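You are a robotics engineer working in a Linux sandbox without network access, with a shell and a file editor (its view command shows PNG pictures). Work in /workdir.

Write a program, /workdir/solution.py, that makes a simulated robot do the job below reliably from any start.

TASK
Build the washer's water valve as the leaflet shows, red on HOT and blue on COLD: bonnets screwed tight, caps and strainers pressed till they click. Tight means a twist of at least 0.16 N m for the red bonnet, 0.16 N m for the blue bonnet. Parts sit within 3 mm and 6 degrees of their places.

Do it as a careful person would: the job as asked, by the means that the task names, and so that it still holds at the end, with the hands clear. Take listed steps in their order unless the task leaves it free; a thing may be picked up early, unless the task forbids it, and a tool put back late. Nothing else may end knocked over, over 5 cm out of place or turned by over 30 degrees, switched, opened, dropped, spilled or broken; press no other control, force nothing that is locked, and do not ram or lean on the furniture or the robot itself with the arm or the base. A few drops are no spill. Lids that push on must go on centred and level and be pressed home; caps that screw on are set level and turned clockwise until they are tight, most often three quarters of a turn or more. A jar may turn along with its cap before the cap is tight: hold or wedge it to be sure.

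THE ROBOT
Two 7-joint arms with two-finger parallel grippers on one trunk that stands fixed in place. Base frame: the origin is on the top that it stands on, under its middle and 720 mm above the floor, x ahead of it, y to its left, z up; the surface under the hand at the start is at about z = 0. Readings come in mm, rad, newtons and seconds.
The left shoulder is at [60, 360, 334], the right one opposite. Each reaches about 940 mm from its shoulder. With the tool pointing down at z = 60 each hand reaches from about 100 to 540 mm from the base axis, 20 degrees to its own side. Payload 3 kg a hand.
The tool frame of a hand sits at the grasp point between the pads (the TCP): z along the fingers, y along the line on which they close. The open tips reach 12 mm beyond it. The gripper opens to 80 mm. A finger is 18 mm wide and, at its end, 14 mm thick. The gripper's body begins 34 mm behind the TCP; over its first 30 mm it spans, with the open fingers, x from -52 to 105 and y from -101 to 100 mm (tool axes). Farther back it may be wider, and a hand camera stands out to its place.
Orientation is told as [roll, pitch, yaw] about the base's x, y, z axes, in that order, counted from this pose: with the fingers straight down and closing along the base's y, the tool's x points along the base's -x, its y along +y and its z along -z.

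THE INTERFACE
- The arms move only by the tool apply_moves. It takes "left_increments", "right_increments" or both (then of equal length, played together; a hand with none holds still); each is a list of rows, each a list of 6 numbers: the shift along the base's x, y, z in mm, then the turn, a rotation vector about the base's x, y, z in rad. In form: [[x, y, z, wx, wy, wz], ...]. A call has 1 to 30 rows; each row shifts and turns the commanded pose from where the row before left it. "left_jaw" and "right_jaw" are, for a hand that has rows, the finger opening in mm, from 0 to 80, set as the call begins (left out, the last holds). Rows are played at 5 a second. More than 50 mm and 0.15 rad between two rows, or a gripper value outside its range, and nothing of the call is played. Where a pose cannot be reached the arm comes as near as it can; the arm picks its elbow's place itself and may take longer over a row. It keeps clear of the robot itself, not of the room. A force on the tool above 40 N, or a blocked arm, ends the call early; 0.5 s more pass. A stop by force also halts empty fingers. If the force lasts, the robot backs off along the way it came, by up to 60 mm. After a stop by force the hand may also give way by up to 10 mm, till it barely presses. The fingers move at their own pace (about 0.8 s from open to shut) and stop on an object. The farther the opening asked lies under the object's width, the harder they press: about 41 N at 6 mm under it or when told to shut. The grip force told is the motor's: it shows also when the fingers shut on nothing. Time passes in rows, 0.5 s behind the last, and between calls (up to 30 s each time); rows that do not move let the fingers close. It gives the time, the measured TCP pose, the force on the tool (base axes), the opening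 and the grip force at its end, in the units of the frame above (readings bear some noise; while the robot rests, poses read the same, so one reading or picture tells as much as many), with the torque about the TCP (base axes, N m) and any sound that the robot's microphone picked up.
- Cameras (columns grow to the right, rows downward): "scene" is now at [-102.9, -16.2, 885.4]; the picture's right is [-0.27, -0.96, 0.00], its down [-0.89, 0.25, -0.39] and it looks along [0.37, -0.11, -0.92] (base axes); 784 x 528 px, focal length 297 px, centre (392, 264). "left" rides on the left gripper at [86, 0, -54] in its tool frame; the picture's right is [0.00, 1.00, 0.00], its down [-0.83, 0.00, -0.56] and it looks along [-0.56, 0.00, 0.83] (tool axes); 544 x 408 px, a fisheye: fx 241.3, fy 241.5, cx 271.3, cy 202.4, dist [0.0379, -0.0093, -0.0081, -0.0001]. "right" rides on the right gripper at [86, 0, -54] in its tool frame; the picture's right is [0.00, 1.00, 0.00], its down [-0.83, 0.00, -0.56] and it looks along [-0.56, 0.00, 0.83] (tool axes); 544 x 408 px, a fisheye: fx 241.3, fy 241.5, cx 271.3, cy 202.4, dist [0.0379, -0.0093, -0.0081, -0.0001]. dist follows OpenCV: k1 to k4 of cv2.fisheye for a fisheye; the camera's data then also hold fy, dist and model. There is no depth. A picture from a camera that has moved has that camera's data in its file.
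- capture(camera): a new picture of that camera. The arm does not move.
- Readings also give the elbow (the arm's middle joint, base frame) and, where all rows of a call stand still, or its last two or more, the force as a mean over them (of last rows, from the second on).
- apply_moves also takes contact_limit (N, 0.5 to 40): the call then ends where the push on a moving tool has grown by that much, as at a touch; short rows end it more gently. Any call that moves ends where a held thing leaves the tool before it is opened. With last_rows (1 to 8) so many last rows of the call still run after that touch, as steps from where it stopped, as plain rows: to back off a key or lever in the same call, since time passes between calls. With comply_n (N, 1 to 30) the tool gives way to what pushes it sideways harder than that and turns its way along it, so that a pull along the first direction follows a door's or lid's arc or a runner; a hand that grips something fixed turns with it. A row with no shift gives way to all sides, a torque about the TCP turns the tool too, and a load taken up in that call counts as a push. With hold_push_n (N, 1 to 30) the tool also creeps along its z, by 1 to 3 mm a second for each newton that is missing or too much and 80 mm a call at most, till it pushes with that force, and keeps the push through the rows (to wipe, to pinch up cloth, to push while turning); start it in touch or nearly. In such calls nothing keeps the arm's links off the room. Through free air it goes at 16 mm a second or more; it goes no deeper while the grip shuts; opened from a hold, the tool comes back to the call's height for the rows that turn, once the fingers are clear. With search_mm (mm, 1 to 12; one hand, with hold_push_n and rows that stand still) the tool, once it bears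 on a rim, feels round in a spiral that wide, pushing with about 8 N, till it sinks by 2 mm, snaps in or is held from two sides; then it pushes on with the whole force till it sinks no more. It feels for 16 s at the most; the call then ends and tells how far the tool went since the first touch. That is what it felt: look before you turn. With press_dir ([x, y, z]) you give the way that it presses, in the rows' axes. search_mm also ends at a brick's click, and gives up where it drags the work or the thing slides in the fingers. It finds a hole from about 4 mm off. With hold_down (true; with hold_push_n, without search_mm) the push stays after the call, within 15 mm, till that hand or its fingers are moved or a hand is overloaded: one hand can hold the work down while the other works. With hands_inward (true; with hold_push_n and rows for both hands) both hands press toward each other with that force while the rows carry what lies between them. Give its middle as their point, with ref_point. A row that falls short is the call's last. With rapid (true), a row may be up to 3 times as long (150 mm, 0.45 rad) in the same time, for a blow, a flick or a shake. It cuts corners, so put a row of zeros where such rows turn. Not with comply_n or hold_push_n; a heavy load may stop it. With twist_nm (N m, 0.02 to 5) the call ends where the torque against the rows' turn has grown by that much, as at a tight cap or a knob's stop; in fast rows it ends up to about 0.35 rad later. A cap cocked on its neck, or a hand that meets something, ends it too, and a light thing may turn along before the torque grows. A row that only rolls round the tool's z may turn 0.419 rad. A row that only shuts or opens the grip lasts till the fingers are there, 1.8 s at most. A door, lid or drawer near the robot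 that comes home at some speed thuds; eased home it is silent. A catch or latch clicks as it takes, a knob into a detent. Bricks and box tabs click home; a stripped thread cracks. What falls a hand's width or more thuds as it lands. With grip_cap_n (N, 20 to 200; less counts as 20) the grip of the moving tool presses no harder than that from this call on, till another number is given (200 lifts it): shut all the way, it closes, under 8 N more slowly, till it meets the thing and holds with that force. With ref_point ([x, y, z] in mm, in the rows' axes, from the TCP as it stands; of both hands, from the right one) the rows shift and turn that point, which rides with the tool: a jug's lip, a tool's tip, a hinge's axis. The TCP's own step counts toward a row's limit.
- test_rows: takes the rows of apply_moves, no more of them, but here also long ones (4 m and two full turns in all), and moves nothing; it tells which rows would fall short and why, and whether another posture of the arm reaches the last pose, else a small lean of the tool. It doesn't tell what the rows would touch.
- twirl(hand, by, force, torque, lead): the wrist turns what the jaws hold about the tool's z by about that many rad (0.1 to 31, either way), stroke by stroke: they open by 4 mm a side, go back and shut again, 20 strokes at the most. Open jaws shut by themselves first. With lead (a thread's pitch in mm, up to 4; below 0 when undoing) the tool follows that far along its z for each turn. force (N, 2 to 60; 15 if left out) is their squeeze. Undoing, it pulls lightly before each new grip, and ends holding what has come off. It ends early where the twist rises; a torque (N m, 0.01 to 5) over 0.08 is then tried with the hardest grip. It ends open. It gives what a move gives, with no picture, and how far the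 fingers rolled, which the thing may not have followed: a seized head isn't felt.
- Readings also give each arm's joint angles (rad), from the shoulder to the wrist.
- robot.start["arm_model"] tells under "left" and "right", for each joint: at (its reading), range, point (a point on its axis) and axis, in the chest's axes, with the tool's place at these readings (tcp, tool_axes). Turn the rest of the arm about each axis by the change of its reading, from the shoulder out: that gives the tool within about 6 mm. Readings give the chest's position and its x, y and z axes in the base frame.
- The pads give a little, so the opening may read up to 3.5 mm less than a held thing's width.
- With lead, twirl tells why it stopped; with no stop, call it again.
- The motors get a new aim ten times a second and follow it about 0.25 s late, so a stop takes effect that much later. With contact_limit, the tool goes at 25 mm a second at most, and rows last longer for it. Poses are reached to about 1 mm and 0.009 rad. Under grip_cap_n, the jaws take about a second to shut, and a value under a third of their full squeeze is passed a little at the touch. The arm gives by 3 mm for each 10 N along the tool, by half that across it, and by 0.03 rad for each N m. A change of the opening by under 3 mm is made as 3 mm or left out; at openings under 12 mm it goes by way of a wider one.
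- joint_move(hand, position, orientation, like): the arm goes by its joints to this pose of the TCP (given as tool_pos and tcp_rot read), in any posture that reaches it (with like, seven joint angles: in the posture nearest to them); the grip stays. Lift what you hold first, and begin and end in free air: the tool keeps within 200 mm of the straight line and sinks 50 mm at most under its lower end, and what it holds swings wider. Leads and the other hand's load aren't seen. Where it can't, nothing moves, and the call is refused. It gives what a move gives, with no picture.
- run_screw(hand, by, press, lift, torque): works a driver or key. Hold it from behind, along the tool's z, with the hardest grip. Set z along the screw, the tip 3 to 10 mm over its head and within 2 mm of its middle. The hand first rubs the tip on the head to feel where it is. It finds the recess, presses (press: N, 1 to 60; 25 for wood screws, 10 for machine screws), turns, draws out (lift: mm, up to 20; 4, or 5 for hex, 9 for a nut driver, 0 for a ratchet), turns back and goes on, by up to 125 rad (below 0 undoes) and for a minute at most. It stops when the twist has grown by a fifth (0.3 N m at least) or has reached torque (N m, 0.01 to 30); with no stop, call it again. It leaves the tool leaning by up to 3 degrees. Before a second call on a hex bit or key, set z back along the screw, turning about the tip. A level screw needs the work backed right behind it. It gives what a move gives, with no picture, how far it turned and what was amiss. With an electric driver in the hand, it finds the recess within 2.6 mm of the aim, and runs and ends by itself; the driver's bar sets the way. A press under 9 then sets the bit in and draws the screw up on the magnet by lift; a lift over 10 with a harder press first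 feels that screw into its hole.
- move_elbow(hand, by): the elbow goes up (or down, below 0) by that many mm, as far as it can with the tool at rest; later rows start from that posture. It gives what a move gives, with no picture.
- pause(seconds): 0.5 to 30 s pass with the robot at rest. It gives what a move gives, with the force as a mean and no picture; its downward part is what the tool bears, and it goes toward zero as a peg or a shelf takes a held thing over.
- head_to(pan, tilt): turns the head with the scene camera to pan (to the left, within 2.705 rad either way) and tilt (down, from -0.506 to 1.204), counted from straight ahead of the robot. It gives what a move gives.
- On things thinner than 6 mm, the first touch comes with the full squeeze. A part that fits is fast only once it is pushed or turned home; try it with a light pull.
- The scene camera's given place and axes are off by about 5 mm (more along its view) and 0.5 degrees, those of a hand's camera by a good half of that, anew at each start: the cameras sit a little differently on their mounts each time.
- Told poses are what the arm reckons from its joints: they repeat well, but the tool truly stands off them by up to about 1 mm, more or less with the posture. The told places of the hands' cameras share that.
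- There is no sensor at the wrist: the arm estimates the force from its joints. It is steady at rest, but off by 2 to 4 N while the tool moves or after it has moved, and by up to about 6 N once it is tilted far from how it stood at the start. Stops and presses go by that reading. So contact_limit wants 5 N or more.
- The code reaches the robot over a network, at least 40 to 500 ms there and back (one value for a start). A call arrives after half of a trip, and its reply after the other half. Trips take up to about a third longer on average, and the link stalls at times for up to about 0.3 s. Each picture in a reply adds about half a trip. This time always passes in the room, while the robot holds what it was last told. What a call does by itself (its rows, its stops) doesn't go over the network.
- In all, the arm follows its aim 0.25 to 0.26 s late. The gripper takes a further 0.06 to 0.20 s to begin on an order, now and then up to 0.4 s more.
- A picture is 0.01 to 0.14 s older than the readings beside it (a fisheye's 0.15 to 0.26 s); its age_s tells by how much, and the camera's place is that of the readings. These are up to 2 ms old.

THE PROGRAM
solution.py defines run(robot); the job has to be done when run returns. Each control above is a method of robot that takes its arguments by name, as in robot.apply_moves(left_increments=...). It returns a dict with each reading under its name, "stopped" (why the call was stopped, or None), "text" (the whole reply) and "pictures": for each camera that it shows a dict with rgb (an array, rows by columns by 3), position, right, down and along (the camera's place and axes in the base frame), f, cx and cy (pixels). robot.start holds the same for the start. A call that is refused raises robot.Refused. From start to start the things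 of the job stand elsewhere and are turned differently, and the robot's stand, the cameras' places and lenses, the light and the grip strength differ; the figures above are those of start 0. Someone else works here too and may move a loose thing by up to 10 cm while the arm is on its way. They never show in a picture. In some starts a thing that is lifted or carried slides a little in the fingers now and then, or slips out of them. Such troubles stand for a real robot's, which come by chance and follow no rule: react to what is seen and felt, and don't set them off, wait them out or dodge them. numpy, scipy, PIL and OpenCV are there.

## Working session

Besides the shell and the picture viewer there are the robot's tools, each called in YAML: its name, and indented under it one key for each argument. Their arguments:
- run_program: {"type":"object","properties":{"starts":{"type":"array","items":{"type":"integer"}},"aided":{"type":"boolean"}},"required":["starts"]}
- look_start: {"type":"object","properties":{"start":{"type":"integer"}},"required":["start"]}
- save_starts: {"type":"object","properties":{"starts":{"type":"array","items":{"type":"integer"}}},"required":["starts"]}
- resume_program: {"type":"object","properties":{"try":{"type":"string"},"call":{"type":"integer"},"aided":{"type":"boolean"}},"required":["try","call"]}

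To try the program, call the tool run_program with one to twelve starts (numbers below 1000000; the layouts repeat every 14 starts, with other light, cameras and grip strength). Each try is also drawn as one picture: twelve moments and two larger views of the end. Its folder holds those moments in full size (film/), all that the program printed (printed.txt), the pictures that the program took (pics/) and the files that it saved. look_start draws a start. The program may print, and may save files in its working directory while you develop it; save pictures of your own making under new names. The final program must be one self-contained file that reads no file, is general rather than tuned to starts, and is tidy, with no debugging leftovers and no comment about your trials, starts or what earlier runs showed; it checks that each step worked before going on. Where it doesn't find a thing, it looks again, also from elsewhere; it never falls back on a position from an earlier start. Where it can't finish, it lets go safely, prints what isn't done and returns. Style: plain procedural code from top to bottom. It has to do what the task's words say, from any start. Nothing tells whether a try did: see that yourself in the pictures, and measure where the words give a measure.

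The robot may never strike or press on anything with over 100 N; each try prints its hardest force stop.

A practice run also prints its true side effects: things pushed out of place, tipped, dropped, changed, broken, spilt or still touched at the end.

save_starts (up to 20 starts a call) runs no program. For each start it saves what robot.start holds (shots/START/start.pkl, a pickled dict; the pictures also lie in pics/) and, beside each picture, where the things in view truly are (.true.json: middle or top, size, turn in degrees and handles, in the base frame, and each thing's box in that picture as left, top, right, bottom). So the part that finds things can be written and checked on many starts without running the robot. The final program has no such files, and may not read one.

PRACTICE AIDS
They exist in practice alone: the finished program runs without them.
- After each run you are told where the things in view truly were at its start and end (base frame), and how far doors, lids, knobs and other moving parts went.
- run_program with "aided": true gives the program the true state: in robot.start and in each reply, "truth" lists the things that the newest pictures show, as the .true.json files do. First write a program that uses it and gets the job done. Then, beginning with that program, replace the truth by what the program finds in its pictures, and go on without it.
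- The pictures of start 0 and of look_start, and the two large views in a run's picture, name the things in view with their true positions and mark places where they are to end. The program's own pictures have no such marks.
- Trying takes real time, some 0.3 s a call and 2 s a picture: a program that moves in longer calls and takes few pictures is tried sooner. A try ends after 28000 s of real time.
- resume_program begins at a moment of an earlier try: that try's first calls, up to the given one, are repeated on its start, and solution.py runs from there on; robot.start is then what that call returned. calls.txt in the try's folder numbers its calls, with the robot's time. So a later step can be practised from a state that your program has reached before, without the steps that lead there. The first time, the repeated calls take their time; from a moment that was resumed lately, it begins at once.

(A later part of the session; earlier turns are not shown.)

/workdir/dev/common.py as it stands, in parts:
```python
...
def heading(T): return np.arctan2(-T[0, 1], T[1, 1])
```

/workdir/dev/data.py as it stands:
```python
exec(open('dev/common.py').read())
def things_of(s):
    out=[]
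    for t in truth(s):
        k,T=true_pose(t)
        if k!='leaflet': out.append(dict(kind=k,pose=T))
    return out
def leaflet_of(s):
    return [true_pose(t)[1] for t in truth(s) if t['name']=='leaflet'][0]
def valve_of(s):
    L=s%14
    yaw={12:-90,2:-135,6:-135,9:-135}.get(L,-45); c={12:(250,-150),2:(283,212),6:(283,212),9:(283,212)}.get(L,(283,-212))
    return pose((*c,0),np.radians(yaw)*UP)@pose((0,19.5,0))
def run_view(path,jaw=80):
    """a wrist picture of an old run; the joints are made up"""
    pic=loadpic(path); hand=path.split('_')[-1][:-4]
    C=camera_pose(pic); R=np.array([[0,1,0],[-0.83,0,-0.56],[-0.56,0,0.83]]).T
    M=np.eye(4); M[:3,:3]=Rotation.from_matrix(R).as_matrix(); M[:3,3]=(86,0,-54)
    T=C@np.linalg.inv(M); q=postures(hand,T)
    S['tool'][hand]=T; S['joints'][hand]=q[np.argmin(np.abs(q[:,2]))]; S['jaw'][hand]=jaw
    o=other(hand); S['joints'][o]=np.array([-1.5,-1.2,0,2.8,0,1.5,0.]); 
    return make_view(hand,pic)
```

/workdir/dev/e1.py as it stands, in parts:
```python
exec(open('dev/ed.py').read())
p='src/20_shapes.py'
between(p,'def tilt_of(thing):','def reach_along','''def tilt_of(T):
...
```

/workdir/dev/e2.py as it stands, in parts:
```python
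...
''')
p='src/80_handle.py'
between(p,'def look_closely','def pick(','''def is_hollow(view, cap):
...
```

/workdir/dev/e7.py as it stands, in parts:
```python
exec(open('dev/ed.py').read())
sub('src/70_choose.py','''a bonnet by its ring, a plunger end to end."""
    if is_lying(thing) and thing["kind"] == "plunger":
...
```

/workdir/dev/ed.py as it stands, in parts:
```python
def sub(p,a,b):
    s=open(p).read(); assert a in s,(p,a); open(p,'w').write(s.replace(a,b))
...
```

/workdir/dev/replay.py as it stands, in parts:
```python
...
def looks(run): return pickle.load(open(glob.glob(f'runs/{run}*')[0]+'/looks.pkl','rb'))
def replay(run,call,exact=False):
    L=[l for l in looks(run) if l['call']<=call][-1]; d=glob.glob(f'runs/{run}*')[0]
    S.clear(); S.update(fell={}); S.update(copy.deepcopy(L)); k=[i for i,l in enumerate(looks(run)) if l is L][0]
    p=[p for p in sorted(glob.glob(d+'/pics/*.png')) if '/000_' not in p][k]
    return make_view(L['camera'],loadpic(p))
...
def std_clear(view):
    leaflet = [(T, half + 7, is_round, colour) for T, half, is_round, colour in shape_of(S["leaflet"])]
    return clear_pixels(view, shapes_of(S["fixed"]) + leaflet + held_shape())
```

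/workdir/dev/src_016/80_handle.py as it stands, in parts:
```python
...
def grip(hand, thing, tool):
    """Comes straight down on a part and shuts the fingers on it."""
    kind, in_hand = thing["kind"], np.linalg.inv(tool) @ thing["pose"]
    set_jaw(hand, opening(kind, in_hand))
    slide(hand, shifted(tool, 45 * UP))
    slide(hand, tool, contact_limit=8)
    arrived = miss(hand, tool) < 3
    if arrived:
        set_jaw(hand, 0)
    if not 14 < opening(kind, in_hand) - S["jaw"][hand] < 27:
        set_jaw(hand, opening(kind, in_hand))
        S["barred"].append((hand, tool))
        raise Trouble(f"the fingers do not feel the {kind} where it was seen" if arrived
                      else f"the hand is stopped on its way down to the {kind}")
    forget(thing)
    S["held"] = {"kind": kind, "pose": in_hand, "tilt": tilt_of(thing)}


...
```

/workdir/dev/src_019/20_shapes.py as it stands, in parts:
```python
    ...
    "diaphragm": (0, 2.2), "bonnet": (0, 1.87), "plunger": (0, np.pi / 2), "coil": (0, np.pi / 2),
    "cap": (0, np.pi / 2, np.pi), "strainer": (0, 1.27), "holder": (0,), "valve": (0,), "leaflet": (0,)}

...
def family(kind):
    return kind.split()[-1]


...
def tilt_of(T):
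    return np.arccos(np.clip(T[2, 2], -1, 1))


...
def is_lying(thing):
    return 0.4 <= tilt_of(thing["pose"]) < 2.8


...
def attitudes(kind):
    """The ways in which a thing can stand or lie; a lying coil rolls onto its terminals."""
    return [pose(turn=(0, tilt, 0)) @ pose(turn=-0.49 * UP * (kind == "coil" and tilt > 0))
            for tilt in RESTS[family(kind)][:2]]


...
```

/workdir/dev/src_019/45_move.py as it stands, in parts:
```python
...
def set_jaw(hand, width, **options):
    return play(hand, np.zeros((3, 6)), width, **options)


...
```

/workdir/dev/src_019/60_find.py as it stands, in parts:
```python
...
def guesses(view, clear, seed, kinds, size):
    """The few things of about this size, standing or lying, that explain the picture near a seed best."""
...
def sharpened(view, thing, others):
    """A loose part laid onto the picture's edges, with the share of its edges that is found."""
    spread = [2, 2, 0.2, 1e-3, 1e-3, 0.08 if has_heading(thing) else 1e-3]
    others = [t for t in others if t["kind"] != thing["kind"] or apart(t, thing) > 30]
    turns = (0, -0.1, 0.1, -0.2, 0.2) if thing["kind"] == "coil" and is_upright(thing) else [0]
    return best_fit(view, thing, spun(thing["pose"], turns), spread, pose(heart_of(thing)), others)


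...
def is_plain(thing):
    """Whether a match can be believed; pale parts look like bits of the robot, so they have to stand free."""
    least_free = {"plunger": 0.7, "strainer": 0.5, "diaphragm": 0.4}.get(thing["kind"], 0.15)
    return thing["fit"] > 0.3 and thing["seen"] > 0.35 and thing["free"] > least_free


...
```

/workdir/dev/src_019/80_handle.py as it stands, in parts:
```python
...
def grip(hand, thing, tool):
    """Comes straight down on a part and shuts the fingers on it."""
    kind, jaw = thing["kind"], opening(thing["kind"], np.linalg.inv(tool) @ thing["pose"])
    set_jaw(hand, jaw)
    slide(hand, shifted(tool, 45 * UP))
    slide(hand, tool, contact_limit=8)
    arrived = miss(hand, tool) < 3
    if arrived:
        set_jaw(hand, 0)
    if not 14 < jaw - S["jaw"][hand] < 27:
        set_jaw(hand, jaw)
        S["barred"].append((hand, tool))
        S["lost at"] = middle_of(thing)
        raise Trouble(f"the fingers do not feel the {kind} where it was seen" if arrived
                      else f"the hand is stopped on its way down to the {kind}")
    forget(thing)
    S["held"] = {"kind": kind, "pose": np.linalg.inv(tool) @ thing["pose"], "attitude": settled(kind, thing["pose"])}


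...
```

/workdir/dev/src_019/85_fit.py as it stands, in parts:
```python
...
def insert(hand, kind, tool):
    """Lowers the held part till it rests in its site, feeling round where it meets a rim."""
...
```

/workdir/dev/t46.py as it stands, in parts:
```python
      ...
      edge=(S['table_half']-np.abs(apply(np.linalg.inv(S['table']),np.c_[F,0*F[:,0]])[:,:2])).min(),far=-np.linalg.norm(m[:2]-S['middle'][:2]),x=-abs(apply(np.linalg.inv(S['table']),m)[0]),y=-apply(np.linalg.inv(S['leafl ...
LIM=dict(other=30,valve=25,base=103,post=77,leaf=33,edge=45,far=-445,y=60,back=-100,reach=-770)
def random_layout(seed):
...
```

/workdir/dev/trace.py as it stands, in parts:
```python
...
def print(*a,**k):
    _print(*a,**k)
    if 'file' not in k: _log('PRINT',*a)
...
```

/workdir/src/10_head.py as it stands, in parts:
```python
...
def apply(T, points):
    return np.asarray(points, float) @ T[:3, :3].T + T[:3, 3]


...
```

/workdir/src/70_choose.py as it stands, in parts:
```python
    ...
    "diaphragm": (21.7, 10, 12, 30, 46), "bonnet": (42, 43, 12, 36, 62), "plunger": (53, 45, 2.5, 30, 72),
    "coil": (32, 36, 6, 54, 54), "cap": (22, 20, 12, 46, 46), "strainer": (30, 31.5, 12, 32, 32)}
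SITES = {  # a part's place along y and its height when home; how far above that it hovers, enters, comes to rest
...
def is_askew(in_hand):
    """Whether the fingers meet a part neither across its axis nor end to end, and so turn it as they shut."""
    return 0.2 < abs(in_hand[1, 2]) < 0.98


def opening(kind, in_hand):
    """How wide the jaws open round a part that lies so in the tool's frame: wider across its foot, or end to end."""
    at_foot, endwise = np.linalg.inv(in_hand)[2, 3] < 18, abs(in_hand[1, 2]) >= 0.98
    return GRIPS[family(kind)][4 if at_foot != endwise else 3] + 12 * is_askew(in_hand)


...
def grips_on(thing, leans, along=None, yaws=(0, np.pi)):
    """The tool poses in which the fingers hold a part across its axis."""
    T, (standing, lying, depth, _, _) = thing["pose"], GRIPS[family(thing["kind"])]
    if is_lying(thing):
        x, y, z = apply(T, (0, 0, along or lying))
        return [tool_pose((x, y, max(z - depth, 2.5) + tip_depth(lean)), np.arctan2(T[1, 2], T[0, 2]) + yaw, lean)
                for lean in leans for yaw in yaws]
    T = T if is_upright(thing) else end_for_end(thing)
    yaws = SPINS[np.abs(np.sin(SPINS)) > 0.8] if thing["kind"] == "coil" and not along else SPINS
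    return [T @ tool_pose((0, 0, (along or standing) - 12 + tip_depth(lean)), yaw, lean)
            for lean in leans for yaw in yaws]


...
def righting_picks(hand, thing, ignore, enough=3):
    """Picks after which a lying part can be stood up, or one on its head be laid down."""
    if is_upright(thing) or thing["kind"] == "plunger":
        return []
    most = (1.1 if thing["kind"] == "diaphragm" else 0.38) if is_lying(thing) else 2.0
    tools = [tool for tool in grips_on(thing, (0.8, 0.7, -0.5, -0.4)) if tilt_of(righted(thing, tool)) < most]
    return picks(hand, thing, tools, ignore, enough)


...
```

```bash
cd /workdir; cat > /tmp/e.py <<'EOF'
import sys; sys.path.insert(0,'dev')
from ed import *
sub('src/20_shapes.py','"strainer": (0, 1.27), "holder": (0,), "valve": (0,), "leaflet": (0,)}','"strainer": (0, 1.27, 2.16, np.pi), "holder": (0,), "valve": (0,), "leaflet": (0,)}')
sub('src/20_shapes.py','''    """The ways in which a thing can stand or lie; a lying coil rolls onto its terminals."""''','''    """The ways in which a thing can stand or lie, the rare ones after a fall; a coil rolls onto its terminals."""''')
sub('src/20_shapes.py','''RESTS[family(kind)][:2]]''','''RESTS[family(kind)][:4 if kind == "strainer" and kind in S["fell"] else 2]]''')
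sub('src/70_choose.py','"strainer": (30, 31.5, 12, 32, 32)','"strainer": (30, 31.5, 12, 32, 42)')
sub('src/70_choose.py','''        x, y, z = apply(T, (0, 0, along or lying))
''','''        x, y, z = apply(T, (0, 0, along or (lying if tilt_of(T) < 2 else min(lying, 13))))
''')
sub('src/70_choose.py','''    most = (1.1 if thing["kind"] == "diaphragm" else 0.38) if is_lying(thing) else 2.0
''','''    most = max(tilt_of(thing["pose"]) - 1.1, 0) if tilt_of(thing["pose"]) > 2 else 0.38
'''.replace('max(tilt_of(thing["pose"]) - 1.1, 0)','tilt_of(thing["pose"]) - 1.1'))
sub('src/80_handle.py','''    kind, jaw = thing["kind"], opening(thing["kind"], np.linalg.inv(tool) @ thing["pose"])
    set_jaw(hand, jaw)''','''    kind, in_hand = thing["kind"], np.linalg.inv(tool) @ thing["pose"]
    jaw = opening(kind, in_hand)
    narrowest, widest = (3, jaw - 6) if is_askew(in_hand) else (jaw - 27, jaw - 14)
    set_jaw(hand, jaw)''')
sub('src/80_handle.py','''    if not 14 < jaw - S["jaw"][hand] < 27:''','''    if not narrowest < S["jaw"][hand] < widest:''')
sub('src/80_handle.py','''"pose": np.linalg.inv(tool) @ thing["pose"], "attitude"''','''"pose": in_hand, "attitude"''')
sub('dev/t46.py','LIM=dict(other=30,valve=25,base=103,post=77,leaf=33,edge=45','LIM=dict(other=19,valve=10,base=103,post=77,leaf=32,edge=50')
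EOF
python /tmp/e.py; (nohup python dev/t46.py 0 100 > /tmp/mc1.txt 2>&1 &); cat dev/replay.py dev/t38.py; grep -h "fit strainer" runs/018*/log.txt | grep -v "tilt 0.0 yaw" | cut -c1-220 | head -70
```

```text
exec(open('dev/data.py').read())
exec(open('dev/t7.py').read().split("if __name__")[0].split('\n',1)[1])
import functools,copy
@functools.lru_cache(None)
def looks(run): return pickle.load(open(glob.glob(f'runs/{run}*')[0]+'/looks.pkl','rb'))
def replay(run,call,exact=False):
    L=[l for l in looks(run) if l['call']<=call][-1]; d=glob.glob(f'runs/{run}*')[0]
    S.clear(); S.update(fell={}); S.update(copy.deepcopy(L)); k=[i for i,l in enumerate(looks(run)) if l is L][0]
    p=[p for p in sorted(glob.glob(d+'/pics/*.png')) if '/000_' not in p][k]
    return make_view(L['camera'],loadpic(p))
def true_things():
    out=[]
    for t in S['truth']:
        k,T=true_pose(t)
        if k in PARTS: out.append(dict(kind=k,pose=T))
    return out
def edges_of(v,t,others=()):
    e=moved_edges(t['pose'],shape_edges(SHAPES[t['kind']],apply(np.linalg.inv(t['pose']),v['pose'][:3,3]))); return e[in_sight(v,e[:,:3],shapes_of([t,*others]))]
def std_clear(view):
    leaflet = [(T, half + 7, is_round, colour) for T, half, is_round, colour in shape_of(S["leaflet"])]
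    return clear_pixels(view, shapes_of(S["fixed"]) + leaflet + held_shape())
exec(open('dev/replay.py').read())
for run in sorted(os.path.basename(d) for d in glob.glob('runs/017*'))[int(sys.argv[1])::2]:
  for L in looks(run):
    if L['camera']=='scene' or L['mount'].get('scene') is None or L['held']: continue
    tool=L['tool'][L['camera']]
    P=[t for t in L['truth'] if ('cap' in t['name'] or 'strainer' in t['name'] or 'diaphragm' in t['name']) and np.hypot(*(tool[:3,3]-t['centre'])[:2])<40]
    if not P: continue
    v=replay(run,L['call']); clear=std_clear(v)
    for t in P:
        k,T=true_pose(t)
        G=[sharpened(v,g,S['fixed']) for g in guesses(v,clear,np.array(t['centre'],float),[k],42) if is_plain(g)]
        if not G: print(run[-3:],L['call'],t['name'],t['tilt'],'MISS'); continue
        sc=np.array([g['share']*g['gain'] for g in G]); g=G[sc.argmax()]
        ok=is_lying(g)==(30<t['tilt']<160)
        print('ok' if ok else 'BAD',run[-3:],L['call'],t['name'],t['tilt'],'|',*[f"t{np.degrees(tilt_of(g['pose'])):.0f} s{g['share']:.2f} g{g['gain']/G[0]['gain']:.2f};" for g in G])
[571 1393s]     fit strainer moved [-0.3  1.1  0. ] [ 0. -0.  0.] share 0.78 true-est [ 1.  -1.2 -0. ] tilt 0 yaw -25.0 est yaw 0 tilt 0
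[571 1393s]     fit strainer moved [-0.8  0.2  0. ] [ 0. -0.  0.] share 0.78 true-est [ 1.  -1.2 -0. ] tilt 0 yaw -25.0 est yaw 0 tilt 0
[596 1444s]     fit strainer moved [0.4 0.9 0.1] [ 0. -0.  0.] share 0.82 true-est [ 0.2 -0.8 -0.1] tilt 0 yaw -129.0 est yaw 0 tilt 0
[596 1444s]     fit strainer moved [ 0.3 -0.3  0.1] [ 0. -0. -0.] share 0.79 true-est [ 0.1 -0.8 -0.1] tilt 0 yaw -129.0 est yaw -0 tilt 0
[596 1444s]     fit strainer moved [1.5 0.5 0. ] [-0.  0. -2.] share 0.50 true-est [-0.8 -2.8  1.7] tilt 0 yaw -129.0 est yaw -122 tilt 73
[596 1444s]     fit strainer moved [ 0.3 -0.3  0.1] [ 0. -0. -0.] share 0.79 true-est [ 0.1 -0.8 -0.1] tilt 0 yaw -129.0 est yaw -0 tilt 0
[607 1467s]     fit strainer moved [-0.5  0.4 -0.5] [-0. -0. -0.] share 1.00 true-est [ 0.8 -0.8 -0.6] tilt 1 yaw -68.0 est yaw 60 tilt 0
[626 1509s]     fit strainer moved [-0.4 -0.3 -0. ] [0.  0.  0.1] share 0.82 true-est [ 0.3  0.4 -0.2] tilt 73 yaw -19.0 est yaw 120 tilt 73
[626 1509s]     fit strainer moved [-0.7  0.  -0. ] [0.  0.  0.1] share 0.80 true-est [ 0.3  0.4 -0.2] tilt 73 yaw -19.0 est yaw 120 tilt 73
[626 1509s]     fit strainer moved [-1.6  1.8 -0. ] [ 0. -0. -0.] share 0.49 true-est [ 2.4 -0.8 -2. ] tilt 73 yaw -19.0 est yaw -0 tilt 0
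[626 1509s]     fit strainer moved [-1.3  1.4 -0. ] [-0. -0. -0.] share 0.62 true-est [ 1.3 -1.3 -2. ] tilt 73 yaw -19.0 est yaw -0 tilt 0
[650 1558s]     fit strainer moved [-0.7  0.5  0. ] [0. 0. 0.] share 0.45 true-est [ 1.2  1.8 -2. ] tilt 73 yaw -19.0 est yaw 0 tilt 0
[650 1558s]     fit strainer moved [ 1.5 -0.5 -0. ] [-0.  -0.   0.6] share 0.54 true-est [ 2.6  0.3 -0.2] tilt 73 yaw -19.0 est yaw -63 tilt 73
[650 1558s]     fit strainer moved [-0.5 -0.7 -0. ] [ 0.  0. -0.] share 0.38 true-est [ 1.2  1.8 -2. ] tilt 73 yaw -19.0 est yaw -0 tilt 0
[650 1558s]     fit strainer moved [ 0.1  0.2 -0. ] [ 0.  0. -0.] share 0.41 true-est [ 1.2  1.9 -2. ] tilt 73 yaw -19.0 est yaw -0 tilt 0
[653 1568s]     fit strainer moved [ 0.5 -1.5 -0. ] [-0. -0.  0.] share 0.52 true-est [ 0.6  2.4 -2. ] tilt 73 yaw -19.0 est yaw 0 tilt 0
[653 1568s]     fit strainer moved [-0.2 -1.6 -0. ] [-0. -0.  0.] share 0.54 true-est [ 0.7  2.1 -2. ] tilt 73 yaw -19.0 est yaw 0 tilt 0
[657 1581s]     fit strainer moved [0.5 0.6 0. ] [0.  0.  4.3] share 0.79 true-est [ 0.4  0.5 -0.2] tilt 73 yaw -19.0 est yaw 121 tilt 73
[657 1581s]     fit strainer moved [-1.8 -0.3 -0. ] [ 0.   0.  -3.8] share 0.90 true-est [ 0.2  0.4 -0.2] tilt 73 yaw -19.0 est yaw 124 tilt 73
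[657 1581s]     fit strainer moved [-0.7  0.3 -0. ] [-0. -0.  0.] share 0.56 true-est [ 1.6 -0.9 -2. ] tilt 73 yaw -19.0 est yaw 0 tilt 0
[657 1581s]     fit strainer moved [-0.8  0.7 -0. ] [-0. -0. -0.] share 0.65 true-est [ 1.7 -0.8 -2. ] tilt 73 yaw -19.0 est yaw 0 tilt 0
[680 1630s]     fit strainer moved [-0.3  0.4  0. ] [0. 0. 0.] share 0.32 true-est [ 0.5  1.4 -2. ] tilt 73 yaw -19.0 est yaw 0 tilt 0
[680 1630s]     fit strainer moved [-0.7 -0.5 -0. ] [-0.  -0.   2.9] share 0.56 true-est [ 2.2  0.2 -0.2] tilt 73 yaw -19.0 est yaw -65 tilt 73
[680 1630s]     fit strainer moved [-0.1 -0.6  0. ] [0. 0. 0.] share 0.38 true-est [ 1.   2.1 -2. ] tilt 73 yaw -19.0 est yaw 0 tilt 0
[680 1630s]     fit strainer moved [ 0.2 -0.   0. ] [0. 0. 0.] share 0.37 true-est [ 0.6  1.3 -2. ] tilt 73 yaw -19.0 est yaw 0 tilt 0
[683 1642s]     fit strainer moved [-0.2 -1.4 -0. ] [ 0. -0. -0.] share 0.55 true-est [ 0.4  1.8 -2. ] tilt 73 yaw -19.0 est yaw -0 tilt 0
[686 1650s]     fit strainer moved [ 0.5 -0.2 -0. ] [ 0.  0. -0.] share 0.40 true-est [ 1.   1.9 -2. ] tilt 73 yaw -19.0 est yaw -0 tilt 0
[686 1650s]     fit strainer moved [-0.6  0.1 -0. ] [ 0.  0. -0.] share 0.37 true-est [ 1.   1.7 -2. ] tilt 73 yaw -19.0 est yaw -0 tilt 0
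[686 1650s]     fit strainer moved [ 1.6 -0.  -0. ] [0.  0.  0.1] share 0.57 true-est [ 2.1  0.5 -0.2] tilt 73 yaw -19.0 est yaw -63 tilt 73
[686 1650s]     fit strainer moved [-0.6  0.1  0. ] [ 0.  0. -0.] share 0.37 true-est [ 1.   1.7 -2. ] tilt 73 yaw -19.0 est yaw -0 tilt 0
[689 1664s]     fit strainer moved [-0.  -1.3 -0. ] [-0. -0. -0.] share 0.59 true-est [ 0.2  2.2 -2. ] tilt 73 yaw -19.0 est yaw -0 tilt 0
[689 1664s]     fit strainer moved [-0.2 -1.2 -0. ] [-0. -0. -0.] share 0.59 true-est [ 0.2  2.  -2. ] tilt 73 yaw -19.0 est yaw -0 tilt 0
[692 1671s]     fit strainer moved [ 0.5 -0.1 -0. ] [-0.  0.  0.] share 0.40 true-est [ 0.8  2.  -2. ] tilt 73 yaw -19.0 est yaw 0 tilt 0
[692 1671s]     fit strainer moved [ 1.2  0.3 -0. ] [-0.  -0.  -0.6] share 0.59 true-est [ 2.5  0.4 -0.2] tilt 73 yaw -19.0 est yaw -64 tilt 73
[692 1671s]     fit strainer moved [-0.3  0.5  0. ] [0. 0. 0.] share 0.38 true-est [ 0.5  1.5 -2. ] tilt 73 yaw -19.0 est yaw 0 tilt 0
[692 1671s]     fit strainer moved [-0.4  0.4  0. ] [-0.  0.  0.] share 0.43 true-est [ 0.7  1.6 -2. ] tilt 73 yaw -19.0 est yaw -0 tilt 0
[695 1685s]     fit strainer moved [-0.1 -2.  -0.1] [ 0. -0. -0.] share 0.51 true-est [ 0.6  2.6 -1.9] tilt 73 yaw -19.0 est yaw -0 tilt 0
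[695 1685s]     fit strainer moved [-0.1 -1.9 -0.1] [ 0. -0. -0.] share 0.49 true-est [ 0.6  2.6 -1.9] tilt 73 yaw -19.0 est yaw -0 tilt 0
[699 1698s]     fit strainer moved [-0.7  0.6 -0. ] [0.  0.  1.2] share 0.74 true-est [ 0.3  0.5 -0.2] tilt 73 yaw -19.0 est yaw 121 tilt 73
[699 1698s]     fit strainer moved [-1.7  0.1  0. ] [ 0.   0.  -2.9] share 0.78 true-est [ 0.1  0.5 -0.2] tilt 73 yaw -19.0 est yaw 125 tilt 73
[699 1698s]     fit strainer moved [-0.7  1.1 -0. ] [-0. -0. -0.] share 0.57 true-est [ 1.5 -1.2 -2. ] tilt 73 yaw -19.0 est yaw -0 tilt 0
[699 1698s]     fit strainer moved [-0.5  1.5 -0. ] [-0. -0. -0.] share 0.63 true-est [ 1.3 -1.1 -1.9] tilt 73 yaw -19.0 est yaw -0 tilt 0
[719 1742s]     fit strainer moved [ 0.3  0.9 -0. ] [0. 0. 0.] share 0.39 true-est [-0.1  1.1 -2. ] tilt 73 yaw -19.0 est yaw 0 tilt 0
[719 1742s]     fit strainer moved [-0.4 -0.4 -0. ] [-0.  -0.   2.3] share 0.55 true-est [ 2.5 -0.  -0.2] tilt 73 yaw -19.0 est yaw -65 tilt 73
[719 1742s]     fit strainer moved [-0.1 -0.3  0. ] [ 0.  0. -0.] share 0.41 true-est [ 1.4  1.6 -2. ] tilt 73 yaw -19.0 est yaw -0 tilt 0
[719 1742s]     fit strainer moved [ 0.6 -0.3 -0. ] [0. 0. 0.] share 0.34 true-est [ 0.6  1.4 -2. ] tilt 73 yaw -19.0 est yaw 0 tilt 0
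[722 1756s]     fit strainer moved [ 0.1 -1.8 -0.1] [ 0. -0. -0.] share 0.55 true-est [ 0.7  2.1 -1.9] tilt 73 yaw -19.0 est yaw -0 tilt 0
[722 1756s]     fit strainer moved [-0.2 -1.8 -0.1] [ 0. -0. -0.] share 0.48 true-est [ 0.7  2.1 -1.9] tilt 73 yaw -19.0 est yaw -0 tilt 0
[726 1770s]     fit strainer moved [-0.4  0.5 -0. ] [0.  0.  2.9] share 0.76 true-est [ 0.3  0.6 -0.2] tilt 73 yaw -19.0 est yaw 123 tilt 73
[726 1770s]     fit strainer moved [-1.5 -0.2  0. ] [ 0.   0.  -3.2] share 0.80 true-est [ 0.   0.4 -0.2] tilt 73 yaw -19.0 est yaw 124 tilt 73
[726 1770s]     fit strainer moved [-1.7  1.6 -0. ] [-0. -0. -0.] share 0.65 true-est [ 1.2 -0.7 -2. ] tilt 73 yaw -19.0 est yaw -0 tilt 0
[726 1770s]     fit strainer moved [-1.5  1.7 -0. ] [-0. -0. -0.] share 0.60 true-est [ 1.1 -0.6 -1.9] tilt 73 yaw -19.0 est yaw -0 tilt 0
[746 1812s]     fit strainer moved [-0.3  0.   0. ] [0. 0. 0.] share 0.34 true-est [ 1.2  1.3 -2. ] tilt 73 yaw -19.0 est yaw 0 tilt 0
[746 1812s]     fit strainer moved [ 0.6 -0.5 -0. ] [-0.   0.   2.3] share 0.55 true-est [ 1.6  0.1 -0.2] tilt 73 yaw -19.0 est yaw -50 tilt 73
[746 1812s]     fit strainer moved [ 0.5  0.8 -0. ] [0. 0. 0.] share 0.41 true-est [-0.5  0.6 -2. ] tilt 73 yaw -19.0 est yaw 0 tilt 0
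[746 1812s]     fit strainer moved [ 0.3  1.1 -0. ] [0. 0. 0.] share 0.48 true-est [-0.1 -0.  -2. ] tilt 73 yaw -19.0 est yaw 0 tilt 0
[749 1825s]     fit strainer moved [ 0.8  0.1 -0. ] [-0.  0.  0.] share 0.38 true-est [-0.3  0.8 -2. ] tilt 73 yaw -19.0 est yaw 0 tilt 0
[749 1825s]     fit strainer moved [ 1.2  0.1 -0. ] [-0.  0.  0.] share 0.38 true-est [-0.3  0.8 -2. ] tilt 73 yaw -19.0 est yaw 0 tilt 0
[752 1833s]     fit strainer moved [-1.4  0.4 -0. ] [ 0. -0. -0.] share 0.37 true-est [ 2.5  0.7 -2. ] tilt 73 yaw -19.0 est yaw -0 tilt 0
[752 1833s]     fit strainer moved [ 1.9  0.  -0. ] [ 0.  -0.  -2.5] share 0.44 true-est [ 1.7  1.  -0.2] tilt 73 yaw -19.0 est yaw -55 tilt 73
[752 1833s]     fit strainer moved [-0.1  0.2  0. ] [0. 0. 0.] share 0.32 true-est [ 0.6  2.2 -2. ] tilt 73 yaw -19.0 est yaw 0 tilt 0
[752 1833s]     fit strainer moved [-0.8  0.1  0. ] [ 0.  0. -0.] share 0.40 true-est [ 1.2  2.  -2. ] tilt 73 yaw -19.0 est yaw 0 tilt 0
[755 1846s]     fit strainer moved [ 0.8 -0.1 -0.1] [ 0. -0.  0.] share 0.46 true-est [-0.5  1.1 -1.9] tilt 73 yaw -19.0 est yaw 0 tilt 0
[755 1846s]     fit strainer moved [ 0.6 -0.4 -0.1] [0. 0. 0.] share 0.51 true-est [-0.7  1.  -1.9] tilt 73 yaw -19.0 est yaw 0 tilt 0
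[758 1855s]     fit strainer moved [ 0.8  0.6 -0. ] [0. 0. 0.] share 0.42 true-est [-1.5  0.8 -2. ] tilt 73 yaw -19.0 est yaw 0 tilt 0
[758 1855s]     fit strainer moved [ 1.4 -0.2 -0. ] [-0.  -0.   0.8] share 0.56 true-est [ 1.6  0.7 -0.2] tilt 73 yaw -19.0 est yaw -52 tilt 73
[758 1855s]     fit strainer moved [ 0.2  0.3 -0. ] [0. 0. 0.] share 0.42 true-est [-0.6  0.8 -2. ] tilt 73 yaw -19.0 est yaw 0 tilt 0
[758 1855s]     fit strainer moved [ 0.1 -0.5 -0. ] [0. 0. 0.] share 0.45 true-est [ 1.5  1.9 -1.9] tilt 73 yaw -19.0 est yaw 0 tilt 0
[761 1867s]     fit strainer moved [ 0.6  0.2 -0.1] [-0. -0.  0.] share 0.45 true-est [-0.1  0.5 -1.9] tilt 73 yaw -19.0 est yaw 0 tilt 0
[761 1867s]     fit strainer moved [ 0.8 -0.  -0.1] [0. 0. 0.] share 0.41 true-est [-1.2  0.5 -1.9] tilt 73 yaw -19.0 est yaw 0 tilt 0
```

```bash
cd /workdir; cat > dev/t47.py <<'EOF'
exec(open('dev/replay.py').read())
import collections
for run in sorted(os.path.basename(d) for d in glob.glob('runs/01[78]*')):
  seen=collections.Counter()
  for L in looks(run):
    if L['camera']=='scene' or L['mount'].get('scene') is None or L['held']: continue
    tool=L['tool'][L['camera']]
    P=[t for t in L['truth'] if 'strainer' in t['name'] and np.hypot(*(tool[:3,3]-t['centre'])[:2])<30 and t['centre'][2]<20 and 'strainer' in L.get('fell',{})]
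    for t in P:
        key=(tuple(t['centre']),tuple((tool[:3,:3]*3).round().flat)); seen[key]+=1
        if seen[key]>1: continue
        v=replay(run,L['call']); clear=std_clear(v); k='strainer'
        G0=guesses(v,clear,np.array(t['centre'],float),[k],42)
        G=[sharpened(v,g,S['fixed']) for g in G0]
        sc=np.array([g['share']*g['gain']*is_plain(g) for g in G]); g=G[sc.argmax()]
        ok=abs(np.degrees(tilt_of(g['pose']))-t['tilt'])<15
        print('ok ' if ok else 'BAD',run[-3:],L['call'],t['tilt'],t['yaw'],'|',*[f"{'*'*(x is g)}t{np.degrees(tilt_of(x['pose'])):.0f} y{np.degrees(heading(x['pose']))*is_lying(x):.0f} s{x['share']:.2f} g{x['gain']/G[0]['gain']:.2f} f{x['fit']:.2f};" for x in G],flush=True)
EOF
timeout 550 python dev/t47.py; cat /tmp/mc1.txt | cut -c1-250
```

```text
ok  562 596 0 -129.0 | *t0 y-0 s0.84 g1.00 f0.90; t73 y-139 s0.55 g0.88 f0.78; t124 y-133 s0.40 g0.38 f0.38; t180 y0 s0.57 g0.22 f0.19;
ok  562 626 73 -19.0 | *t73 y123 s0.80 g1.00 f0.76; t0 y-0 s0.64 g0.83 f0.75; t124 y59 s0.38 g0.62 f0.68; t180 y0 s0.48 g0.33 f0.29;
ok  562 650 73 -19.0 | t0 y-0 s0.45 g1.00 f0.55; *t73 y16 s0.50 g1.02 f0.65; t124 y-54 s0.42 g0.66 f0.65; t180 y0 s0.34 g0.29 f0.46;
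BAD 562 653 73 -19.0 | *t0 y0 s0.36 g1.00 f0.40; t73 y-64 s0.53 g1.00 f0.58; t124 y-133 s0.43 g0.82 f0.41; t180 y-0 s0.53 g0.55 f0.41;
ok  562 722 73 -19.0 | *t73 y-55 s0.53 g1.00 f0.60; t0 y0 s0.46 g0.95 f0.39; t124 y-128 s0.37 g0.79 f0.42; t180 y0 s0.55 g0.52 f0.40;
BAD 562 749 73 -19.0 | t73 y-35 s0.48 g1.00 f0.54; *t0 y0 s0.43 g1.05 f0.37; t124 y-132 s0.33 g0.70 f0.34; t180 y0 s0.32 g0.63 f0.40;
ok  562 752 73 -19.0 | *t73 y15 s0.47 g1.00 f0.65; t0 y-0 s0.43 g0.95 f0.51; t124 y-50 s0.48 g0.67 f0.65; t180 y0 s0.34 g0.32 f0.51;
BAD 563 1122 0 69.0 | *t73 y85 s0.06 g1.00 f0.08; t124 y120 s0.04 g0.54 f0.11; t0 y-0 s0.07 g0.78 f0.10; t180 y-0 s0.00 g0.05 f0.06;
ok  563 1146 0 69.0 | *t0 y0 s0.80 g1.00 f0.89; t73 y32 s0.67 g0.95 f0.83; t124 y-48 s0.42 g0.31 f0.27; t180 y0 s0.67 g0.23 f0.19;
BAD 563 1163 0 8.0 | *t73 y105 s1.00 g1.00 f0.04; t124 y131 s0.00 g0.00 f0.00; t180 y-0 s0.00 g0.00 f0.00; t0 y-0 s0.00 g0.00 f0.00;
ok  563 1166 0 8.0 | *t0 y-0 s0.00 gnan f0.00; t73 y-0 s0.00 gnan f0.00; t124 y-0 s0.00 gnan f0.00; t180 y-0 s0.00 gnan f0.00;
BAD 565 634 180 48.0 | *t0 y-0 s0.68 g1.00 f0.66; t73 y47 s0.43 g0.88 f0.57; t180 y-0 s0.92 g0.64 f0.40; t124 y-121 s0.51 g0.64 f0.41;
BAD 565 643 180 48.0 | *t0 y0 s0.69 g1.00 f0.62; t73 y46 s0.38 g0.86 f0.52; t180 y-0 s0.92 g0.65 f0.38; t124 y-134 s0.53 g0.67 f0.39;
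ok  565 652 0 121.0 | *t0 y0 s0.98 g1.00 f0.89; t73 y159 s0.51 g0.64 f0.57; t180 y0 s0.66 g0.31 f0.28; t124 y-167 s0.55 g0.35 f0.30;
ok  565 668 0 -149.0 | *t0 y0 s1.00 g1.00 f0.91; t73 y-178 s0.53 g0.64 f0.58; t180 y0 s0.65 g0.35 f0.32; t124 y-164 s0.52 g0.35 f0.31;
ok  565 671 0 -149.0 | *t0 y-0 s0.84 g1.00 f0.87; t73 y-168 s0.56 g0.86 f0.73; t124 y-168 s0.44 g0.35 f0.33; t180 y-0 s0.52 g0.26 f0.21;
ok  565 692 180 48.0 | t0 y-0 s0.63 g1.00 f0.58; t73 y35 s0.55 g0.83 f0.47; *t180 y-0 s0.94 g0.69 f0.37; t124 y-146 s0.55 g0.75 f0.42;
BAD 565 701 180 48.0 | *t0 y0 s0.68 g1.00 f0.62; t73 y12 s0.49 g0.85 f0.52; t124 y-108 s0.55 g0.72 f0.42; t180 y0 s0.94 g0.65 f0.38;
BAD 565 710 180 48.0 | *t0 y-0 s0.66 g1.00 f0.66; t73 y45 s0.55 g0.92 f0.59; t124 y-137 s0.47 g0.72 f0.44; t180 y0 s0.90 g0.62 f0.38;
BAD 565 735 180 48.0 | *t0 y0 s0.63 g1.00 f0.83; t73 y-169 s0.61 g0.96 f0.77; t124 y-163 s0.41 g0.46 f0.43; t180 y0 s0.86 g0.43 f0.34;
BAD 565 741 180 48.0 | *t0 y-0 s0.71 g1.00 f0.85; t73 y-134 s0.56 g0.96 f0.80; t124 y-136 s0.35 g0.50 f0.47; t180 y0 s0.88 g0.46 f0.37;
BAD 565 756 180 48.0 | *t0 y-0 s0.65 g1.00 f0.59; t73 y67 s0.49 g0.88 f0.51; t180 y-0 s0.89 g0.66 f0.37; t124 y-107 s0.52 g0.68 f0.39;
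BAD 565 765 180 48.0 | *t0 y0 s0.60 g1.00 f0.65; t73 y68 s0.56 g0.91 f0.58; t124 y-85 s0.56 g0.64 f0.40; t180 y-0 s0.87 g0.56 f0.34;
BAD 565 772 180 48.0 | *t0 y0 s0.65 g1.00 f0.84; t73 y-78 s0.66 g0.92 f0.76; t180 y0 s0.90 g0.49 f0.39; t124 y-148 s0.24 g0.48 f0.41;
BAD 565 781 180 48.0 | *t0 y0 s0.62 g1.00 f0.85; t73 y-76 s0.61 g0.93 f0.78; t180 y0 s0.88 g0.45 f0.36; t124 y-136 s0.30 g0.46 f0.41;
BAD 565 790 180 48.0 | *t0 y0 s0.67 g1.00 f0.76; t73 y-17 s0.63 g0.86 f0.65; t124 y-113 s0.34 g0.52 f0.39; t180 y0 s0.89 g0.46 f0.33;
BAD 565 805 180 48.0 | *t0 y-0 s0.56 g1.00 f0.79; t73 y167 s0.58 g0.94 f0.73; t180 y-0 s0.85 g0.58 f0.43; t124 y-106 s0.35 g0.56 f0.44;
BAD 565 814 180 48.0 | *t0 y-0 s0.71 g1.00 f0.83; t73 y164 s0.59 g0.95 f0.77; t180 y-0 s0.90 g0.48 f0.38; t124 y-134 s0.33 g0.48 f0.43;
BAD 565 821 180 48.0 | *t0 y-0 s0.61 g1.00 f0.84; t73 y-108 s0.62 g0.96 f0.79; t180 y0 s0.91 g0.47 f0.37; t124 y-105 s0.42 g0.49 f0.45;
ok  569 805 0 175.0 | *t0 y-0 s0.00 gnan f0.00; t73 y-0 s0.00 gnan f0.00; t124 y-0 s0.00 gnan f0.00; t180 y-0 s0.00 gnan f0.00;
BAD 569 821 0 -125.0 | *t73 y41 s0.00 g1.00 f0.00; t0 y-0 s0.00 g0.74 f0.00; t124 y-105 s0.00 g0.00 f0.00; t180 y-0 s0.00 g0.65 f0.00;
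ok  569 824 0 -125.0 | *t0 y-0 s0.00 gnan f0.00; t73 y-0 s0.00 gnan f0.00; t124 y-0 s0.00 gnan f0.00; t180 y-0 s0.00 gnan f0.00;
ok  569 846 124 16.0 | *t124 y48 s0.00 g1.00 f-0.38; t73 y86 s0.00 g0.99 f-0.38; t180 y-0 s0.00 g1.42 f-0.44; t0 y-0 s0.01 g1.90 f-0.69;
ok  569 849 124 16.0 | *t124 y37 s0.00 g1.00 f-0.39; t73 y86 s0.00 g0.95 f-0.38; t180 y-0 s0.00 g1.40 f-0.44; t0 y0 s0.01 g1.86 f-0.71;
ok  569 852 124 16.0 | *t124 y45 s0.00 g1.00 f-0.38; t73 y86 s0.00 g0.92 f-0.37; t180 y0 s0.00 g1.36 f-0.44; t0 y-0 s0.00 g1.84 f-0.69;
ok  569 855 124 16.0 | *t124 y48 s0.00 g1.00 f-0.39; t73 y86 s0.00 g0.97 f-0.38; t180 y0 s0.00 g1.36 f-0.44; t0 y-0 s0.00 g1.80 f-0.70;
ok  569 858 124 16.0 | *t124 y49 s0.00 g1.00 f-0.39; t73 y86 s0.00 g0.99 f-0.37; t180 y-0 s0.00 g1.42 f-0.44; t0 y-0 s0.00 g1.90 f-0.70;
ok  569 864 124 16.0 | *t124 y48 s0.00 g1.00 f-0.40; t73 y90 s0.00 g0.90 f-0.37; t180 y-0 s0.00 g1.30 f-0.44; t0 y-0 s0.00 g1.74 f-0.70;
ok  569 867 124 16.0 | *t124 y48 s0.00 g1.00 f-0.39; t73 y49 s0.00 g1.03 f-0.38; t180 y0 s0.00 g1.39 f-0.44; t0 y0 s0.04 g1.91 f-0.71;
ok  569 870 124 16.0 | *t124 y45 s0.00 g1.00 f-0.39; t73 y56 s0.00 g1.02 f-0.39; t180 y-0 s0.00 g1.33 f-0.44; t0 y-0 s0.06 g1.79 f-0.71;
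ok  569 873 124 16.0 | *t124 y48 s0.05 g1.00 f-0.39; t73 y86 s0.02 g0.91 f-0.37; t180 y0 s0.01 g1.36 f-0.44; t0 y-0 s0.00 g1.81 f-0.69;
BAD 569 882 124 16.0 | *t73 y106 s0.15 g1.00 f0.53; t124 y125 s0.22 g1.01 f0.54; t180 y0 s0.40 g-0.35 f-0.09; t0 y-0 s0.21 g0.32 f0.14;
ok  569 908 124 16.0 | *t124 y93 s0.02 g1.00 f-0.33; t73 y56 s0.00 g1.21 f-0.40; t180 y-0 s0.00 g1.37 f-0.46; t0 y-0 s0.00 g2.11 f-0.78;
BAD 569 911 124 16.0 | *t180 y0 s0.12 g1.00 f0.55; t124 y23 s0.16 g1.01 f0.54; t73 y111 s0.33 g1.04 f0.53; t0 y-0 s0.09 g0.99 f0.48;
BAD 569 920 124 16.0 | *t73 y-132 s0.00 g1.00 f0.00; t124 y-105 s0.00 g0.00 f0.00; t0 y-0 s0.00 g114.67 f0.00; t180 y-0 s0.00 g0.00 f0.00;
BAD 569 929 124 16.0 | *t73 y-65 s0.21 g1.00 f-0.05; t124 y-97 s0.00 g18.04 f-0.65; t180 y-0 s0.00 g20.78 f-0.58; t0 y0 s0.17 g7.97 f-0.31;
ok  569 951 124 16.0 | *t124 y131 s0.02 g1.00 f0.75; t180 y0 s0.02 g0.93 f0.67; t73 y114 s0.12 g0.92 f0.69; t0 y-0 s0.28 g0.76 f0.62;
ok  569 954 124 16.0 | *t124 y19 s0.68 g1.00 f0.52; t73 y49 s0.55 g0.99 f0.50; t180 y0 s0.53 g0.71 f0.36; t0 y-0 s0.54 g0.48 f0.25;
ok  569 966 124 16.0 | t73 y21 s0.63 g1.00 f0.54; *t124 y22 s0.81 g0.94 f0.61; t0 y-0 s0.48 g0.81 f0.46; t180 y0 s0.42 g0.44 f0.23;
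BAD 569 1009 124 16.0 | *t73 y-120 s0.00 gnan f0.00; t124 y-150 s0.00 gnan f0.00; t0 y-0 s0.00 gnan f0.00; t180 y-0 s0.00 gnan f0.00;
BAD 569 1018 124 7.0 | *t73 y55 s0.51 g1.00 f0.49; t0 y0 s0.36 g0.88 f0.40; t124 y23 s0.64 g0.78 f0.43; t180 y-0 s0.29 g0.06 f0.03;
BAD 569 1028 124 7.0 | *t73 y33 s0.60 g1.00 f0.55; t0 y-0 s0.39 g0.92 f0.53; t124 y22 s0.76 g0.73 f0.48; t180 y-0 s0.28 g0.26 f0.14;
ok  569 1033 124 7.0 | *t124 y22 s0.72 g1.00 f0.58; t73 y69 s0.43 g0.87 f0.50; t0 y-0 s0.55 g0.83 f0.43; t180 y0 s0.44 g0.46 f0.23;
ok  569 1053 73 -91.0 | *t73 y91 s0.37 g1.00 f0.54; t0 y0 s0.42 g0.84 f0.39; t124 y89 s0.30 g0.75 f0.43; t180 y-0 s0.38 g0.07 f0.03;
BAD 569 1056 73 -91.0 | t73 y81 s0.46 g1.00 f0.55; *t124 y23 s0.79 g0.93 f0.51; t0 y-0 s0.40 g0.88 f0.43; t180 y0 s0.30 g0.16 f0.08;
BAD 569 1073 0 171.0 | *t124 y53 s0.33 g1.00 f0.00; t73 y94 s0.16 g0.77 f0.00; t0 y-0 s0.00 g0.57 f0.00; t180 y-0 s0.11 g0.21 f0.00;
BAD 569 1080 0 171.0 | *t124 y9 s0.17 g1.00 f0.35; t73 y12 s0.14 g1.79 f0.61; t180 y0 s0.23 g0.50 f0.13; t0 y0 s0.37 g0.00 f0.00;
ok  570 605 0 -34.0 | *t0 y-0 s0.77 g1.00 f0.89; t73 y44 s0.58 g0.85 f0.74; t124 y-142 s0.46 g0.36 f0.30; t180 y0 s0.53 g0.25 f0.21;
ok  572 576 0 -136.0 | *t0 y-0 s0.83 g1.00 f0.93; t73 y-21 s0.54 g0.87 f0.79; t124 y-14 s0.45 g0.34 f0.36; t180 y-0 s0.62 g0.23 f0.21;
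ok  572 598 73 -17.0 | *t73 y-99 s0.66 g1.00 f0.75; t0 y-0 s0.46 g0.94 f0.64; t124 y-93 s0.47 g0.53 f0.40; t180 y-0 s0.41 g0.27 f0.18;
ok  572 604 73 -17.0 | *t73 y-112 s0.84 g1.00 f0.76; t0 y0 s0.48 g0.91 f0.61; t124 y-108 s0.42 g0.57 f0.45; t180 y0 s0.56 g0.30 f0.20;
ok  572 623 0 -74.0 | *t0 y-0 s1.00 g1.00 f0.95; t73 y166 s0.60 g0.65 f0.61; t180 y-0 s0.69 g0.33 f0.32; t124 y119 s0.59 g0.34 f0.32;
ok  572 627 0 -74.0 | *t0 y0 s0.86 g1.00 f0.93; t73 y-115 s0.62 g0.88 f0.80; t124 y-136 s0.38 g0.34 f0.36; t180 y0 s0.59 g0.23 f0.20;
ok  573 664 0 160.0 | *t0 y0 s0.98 g1.00 f0.86; t73 y169 s0.46 g0.68 f0.57; t180 y-0 s0.79 g0.33 f0.28; t124 y142 s0.52 g0.35 f0.30;
ok  573 679 0 -141.0 | *t0 y-0 s0.96 g1.00 f0.93; t73 y-131 s0.60 g0.68 f0.63; t180 y0 s0.75 g0.32 f0.30; t124 y173 s0.55 g0.34 f0.32;
ok  573 682 0 -141.0 | *t0 y-0 s0.82 g1.00 f0.90; t73 y-179 s0.61 g0.87 f0.76; t124 y-166 s0.42 g0.34 f0.34; t180 y-0 s0.62 g0.24 f0.20;
BAD 573 705 73 172.0 | *t0 y0 s0.52 g1.00 f0.59; t73 y143 s0.41 g0.97 f0.56; t124 y134 s0.53 g0.53 f0.35; t180 y0 s0.41 g0.23 f0.13;
ok  573 714 73 159.0 | t0 y-0 s0.34 g1.00 f0.58; *t73 y141 s0.43 g0.97 f0.55; t124 y-107 s0.36 g0.53 f0.28; t180 y0 s0.38 g0.24 f0.13;
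BAD 573 722 73 159.0 | t0 y-0 s0.35 g1.00 f0.51; t73 y43 s0.34 g1.05 f0.52; *t124 y-133 s0.58 g0.79 f0.38; t180 y0 s0.43 g0.23 f0.11;
ok  573 725 73 159.0 | *t73 y-55 s0.76 g1.00 f0.84; t0 y-0 s0.58 g0.95 f0.71; t124 y-72 s0.49 g0.53 f0.46; t180 y-0 s0.42 g0.31 f0.22;
ok  573 742 0 29.0 | *t0 y0 s0.97 g1.00 f0.92; t73 y-163 s0.48 g0.59 f0.55; t180 y-0 s0.78 g0.35 f0.32; t124 y-89 s0.60 g0.34 f0.31;
ok  573 749 0 29.0 | *t0 y0 s0.87 g1.00 f0.91; t73 y123 s0.60 g0.86 f0.76; t124 y-180 s0.46 g0.30 f0.30; t180 y0 s0.60 g0.20 f0.17;
0 diaphr:B-14>-14/t0 B-0; diaphr:h-0; red bo:B-23>63/t21[18s] B-0; blue b:B0>0/t107 B-23>63/t21 B-0; plunge:B-0; plunge:B14; coil:B-26>-26/t0 B-0; coil:B-0; red ca:B-0; blue c:B-0; strain:B-14>-14/t0 B-0; strain:B-0 29s
1 diaphr:B-0; diaphr:h-0; red bo:B-29>63/t15[11s] B-0; blue b:h-23>63/t21 B0; plunge:B-0; plunge:B-0; coil:B26>26/t0 B-0; coil:h-0>-0/t0[11s] B-0; red ca:B-0; blue c:B-0; strain:h-0; strain:h-0 34s/workdir/dev/t47.py:17: RuntimeWarning: invalid value encountered in scalar divide
  print('ok ' if ok else 'BAD',run[-3:],L['call'],t['tilt'],t['yaw'],'|',*[f"{'*'*(x is g)}t{np.degrees(tilt_of(x['pose'])):.0f} y{np.degrees(heading(x['pose']))*is_lying(x):.0f} s{x['share']:.2f} g{x['gain']/G[0]['gain']:.2f} f{x['fit']:.2f};" for x in G],flush=True)
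```

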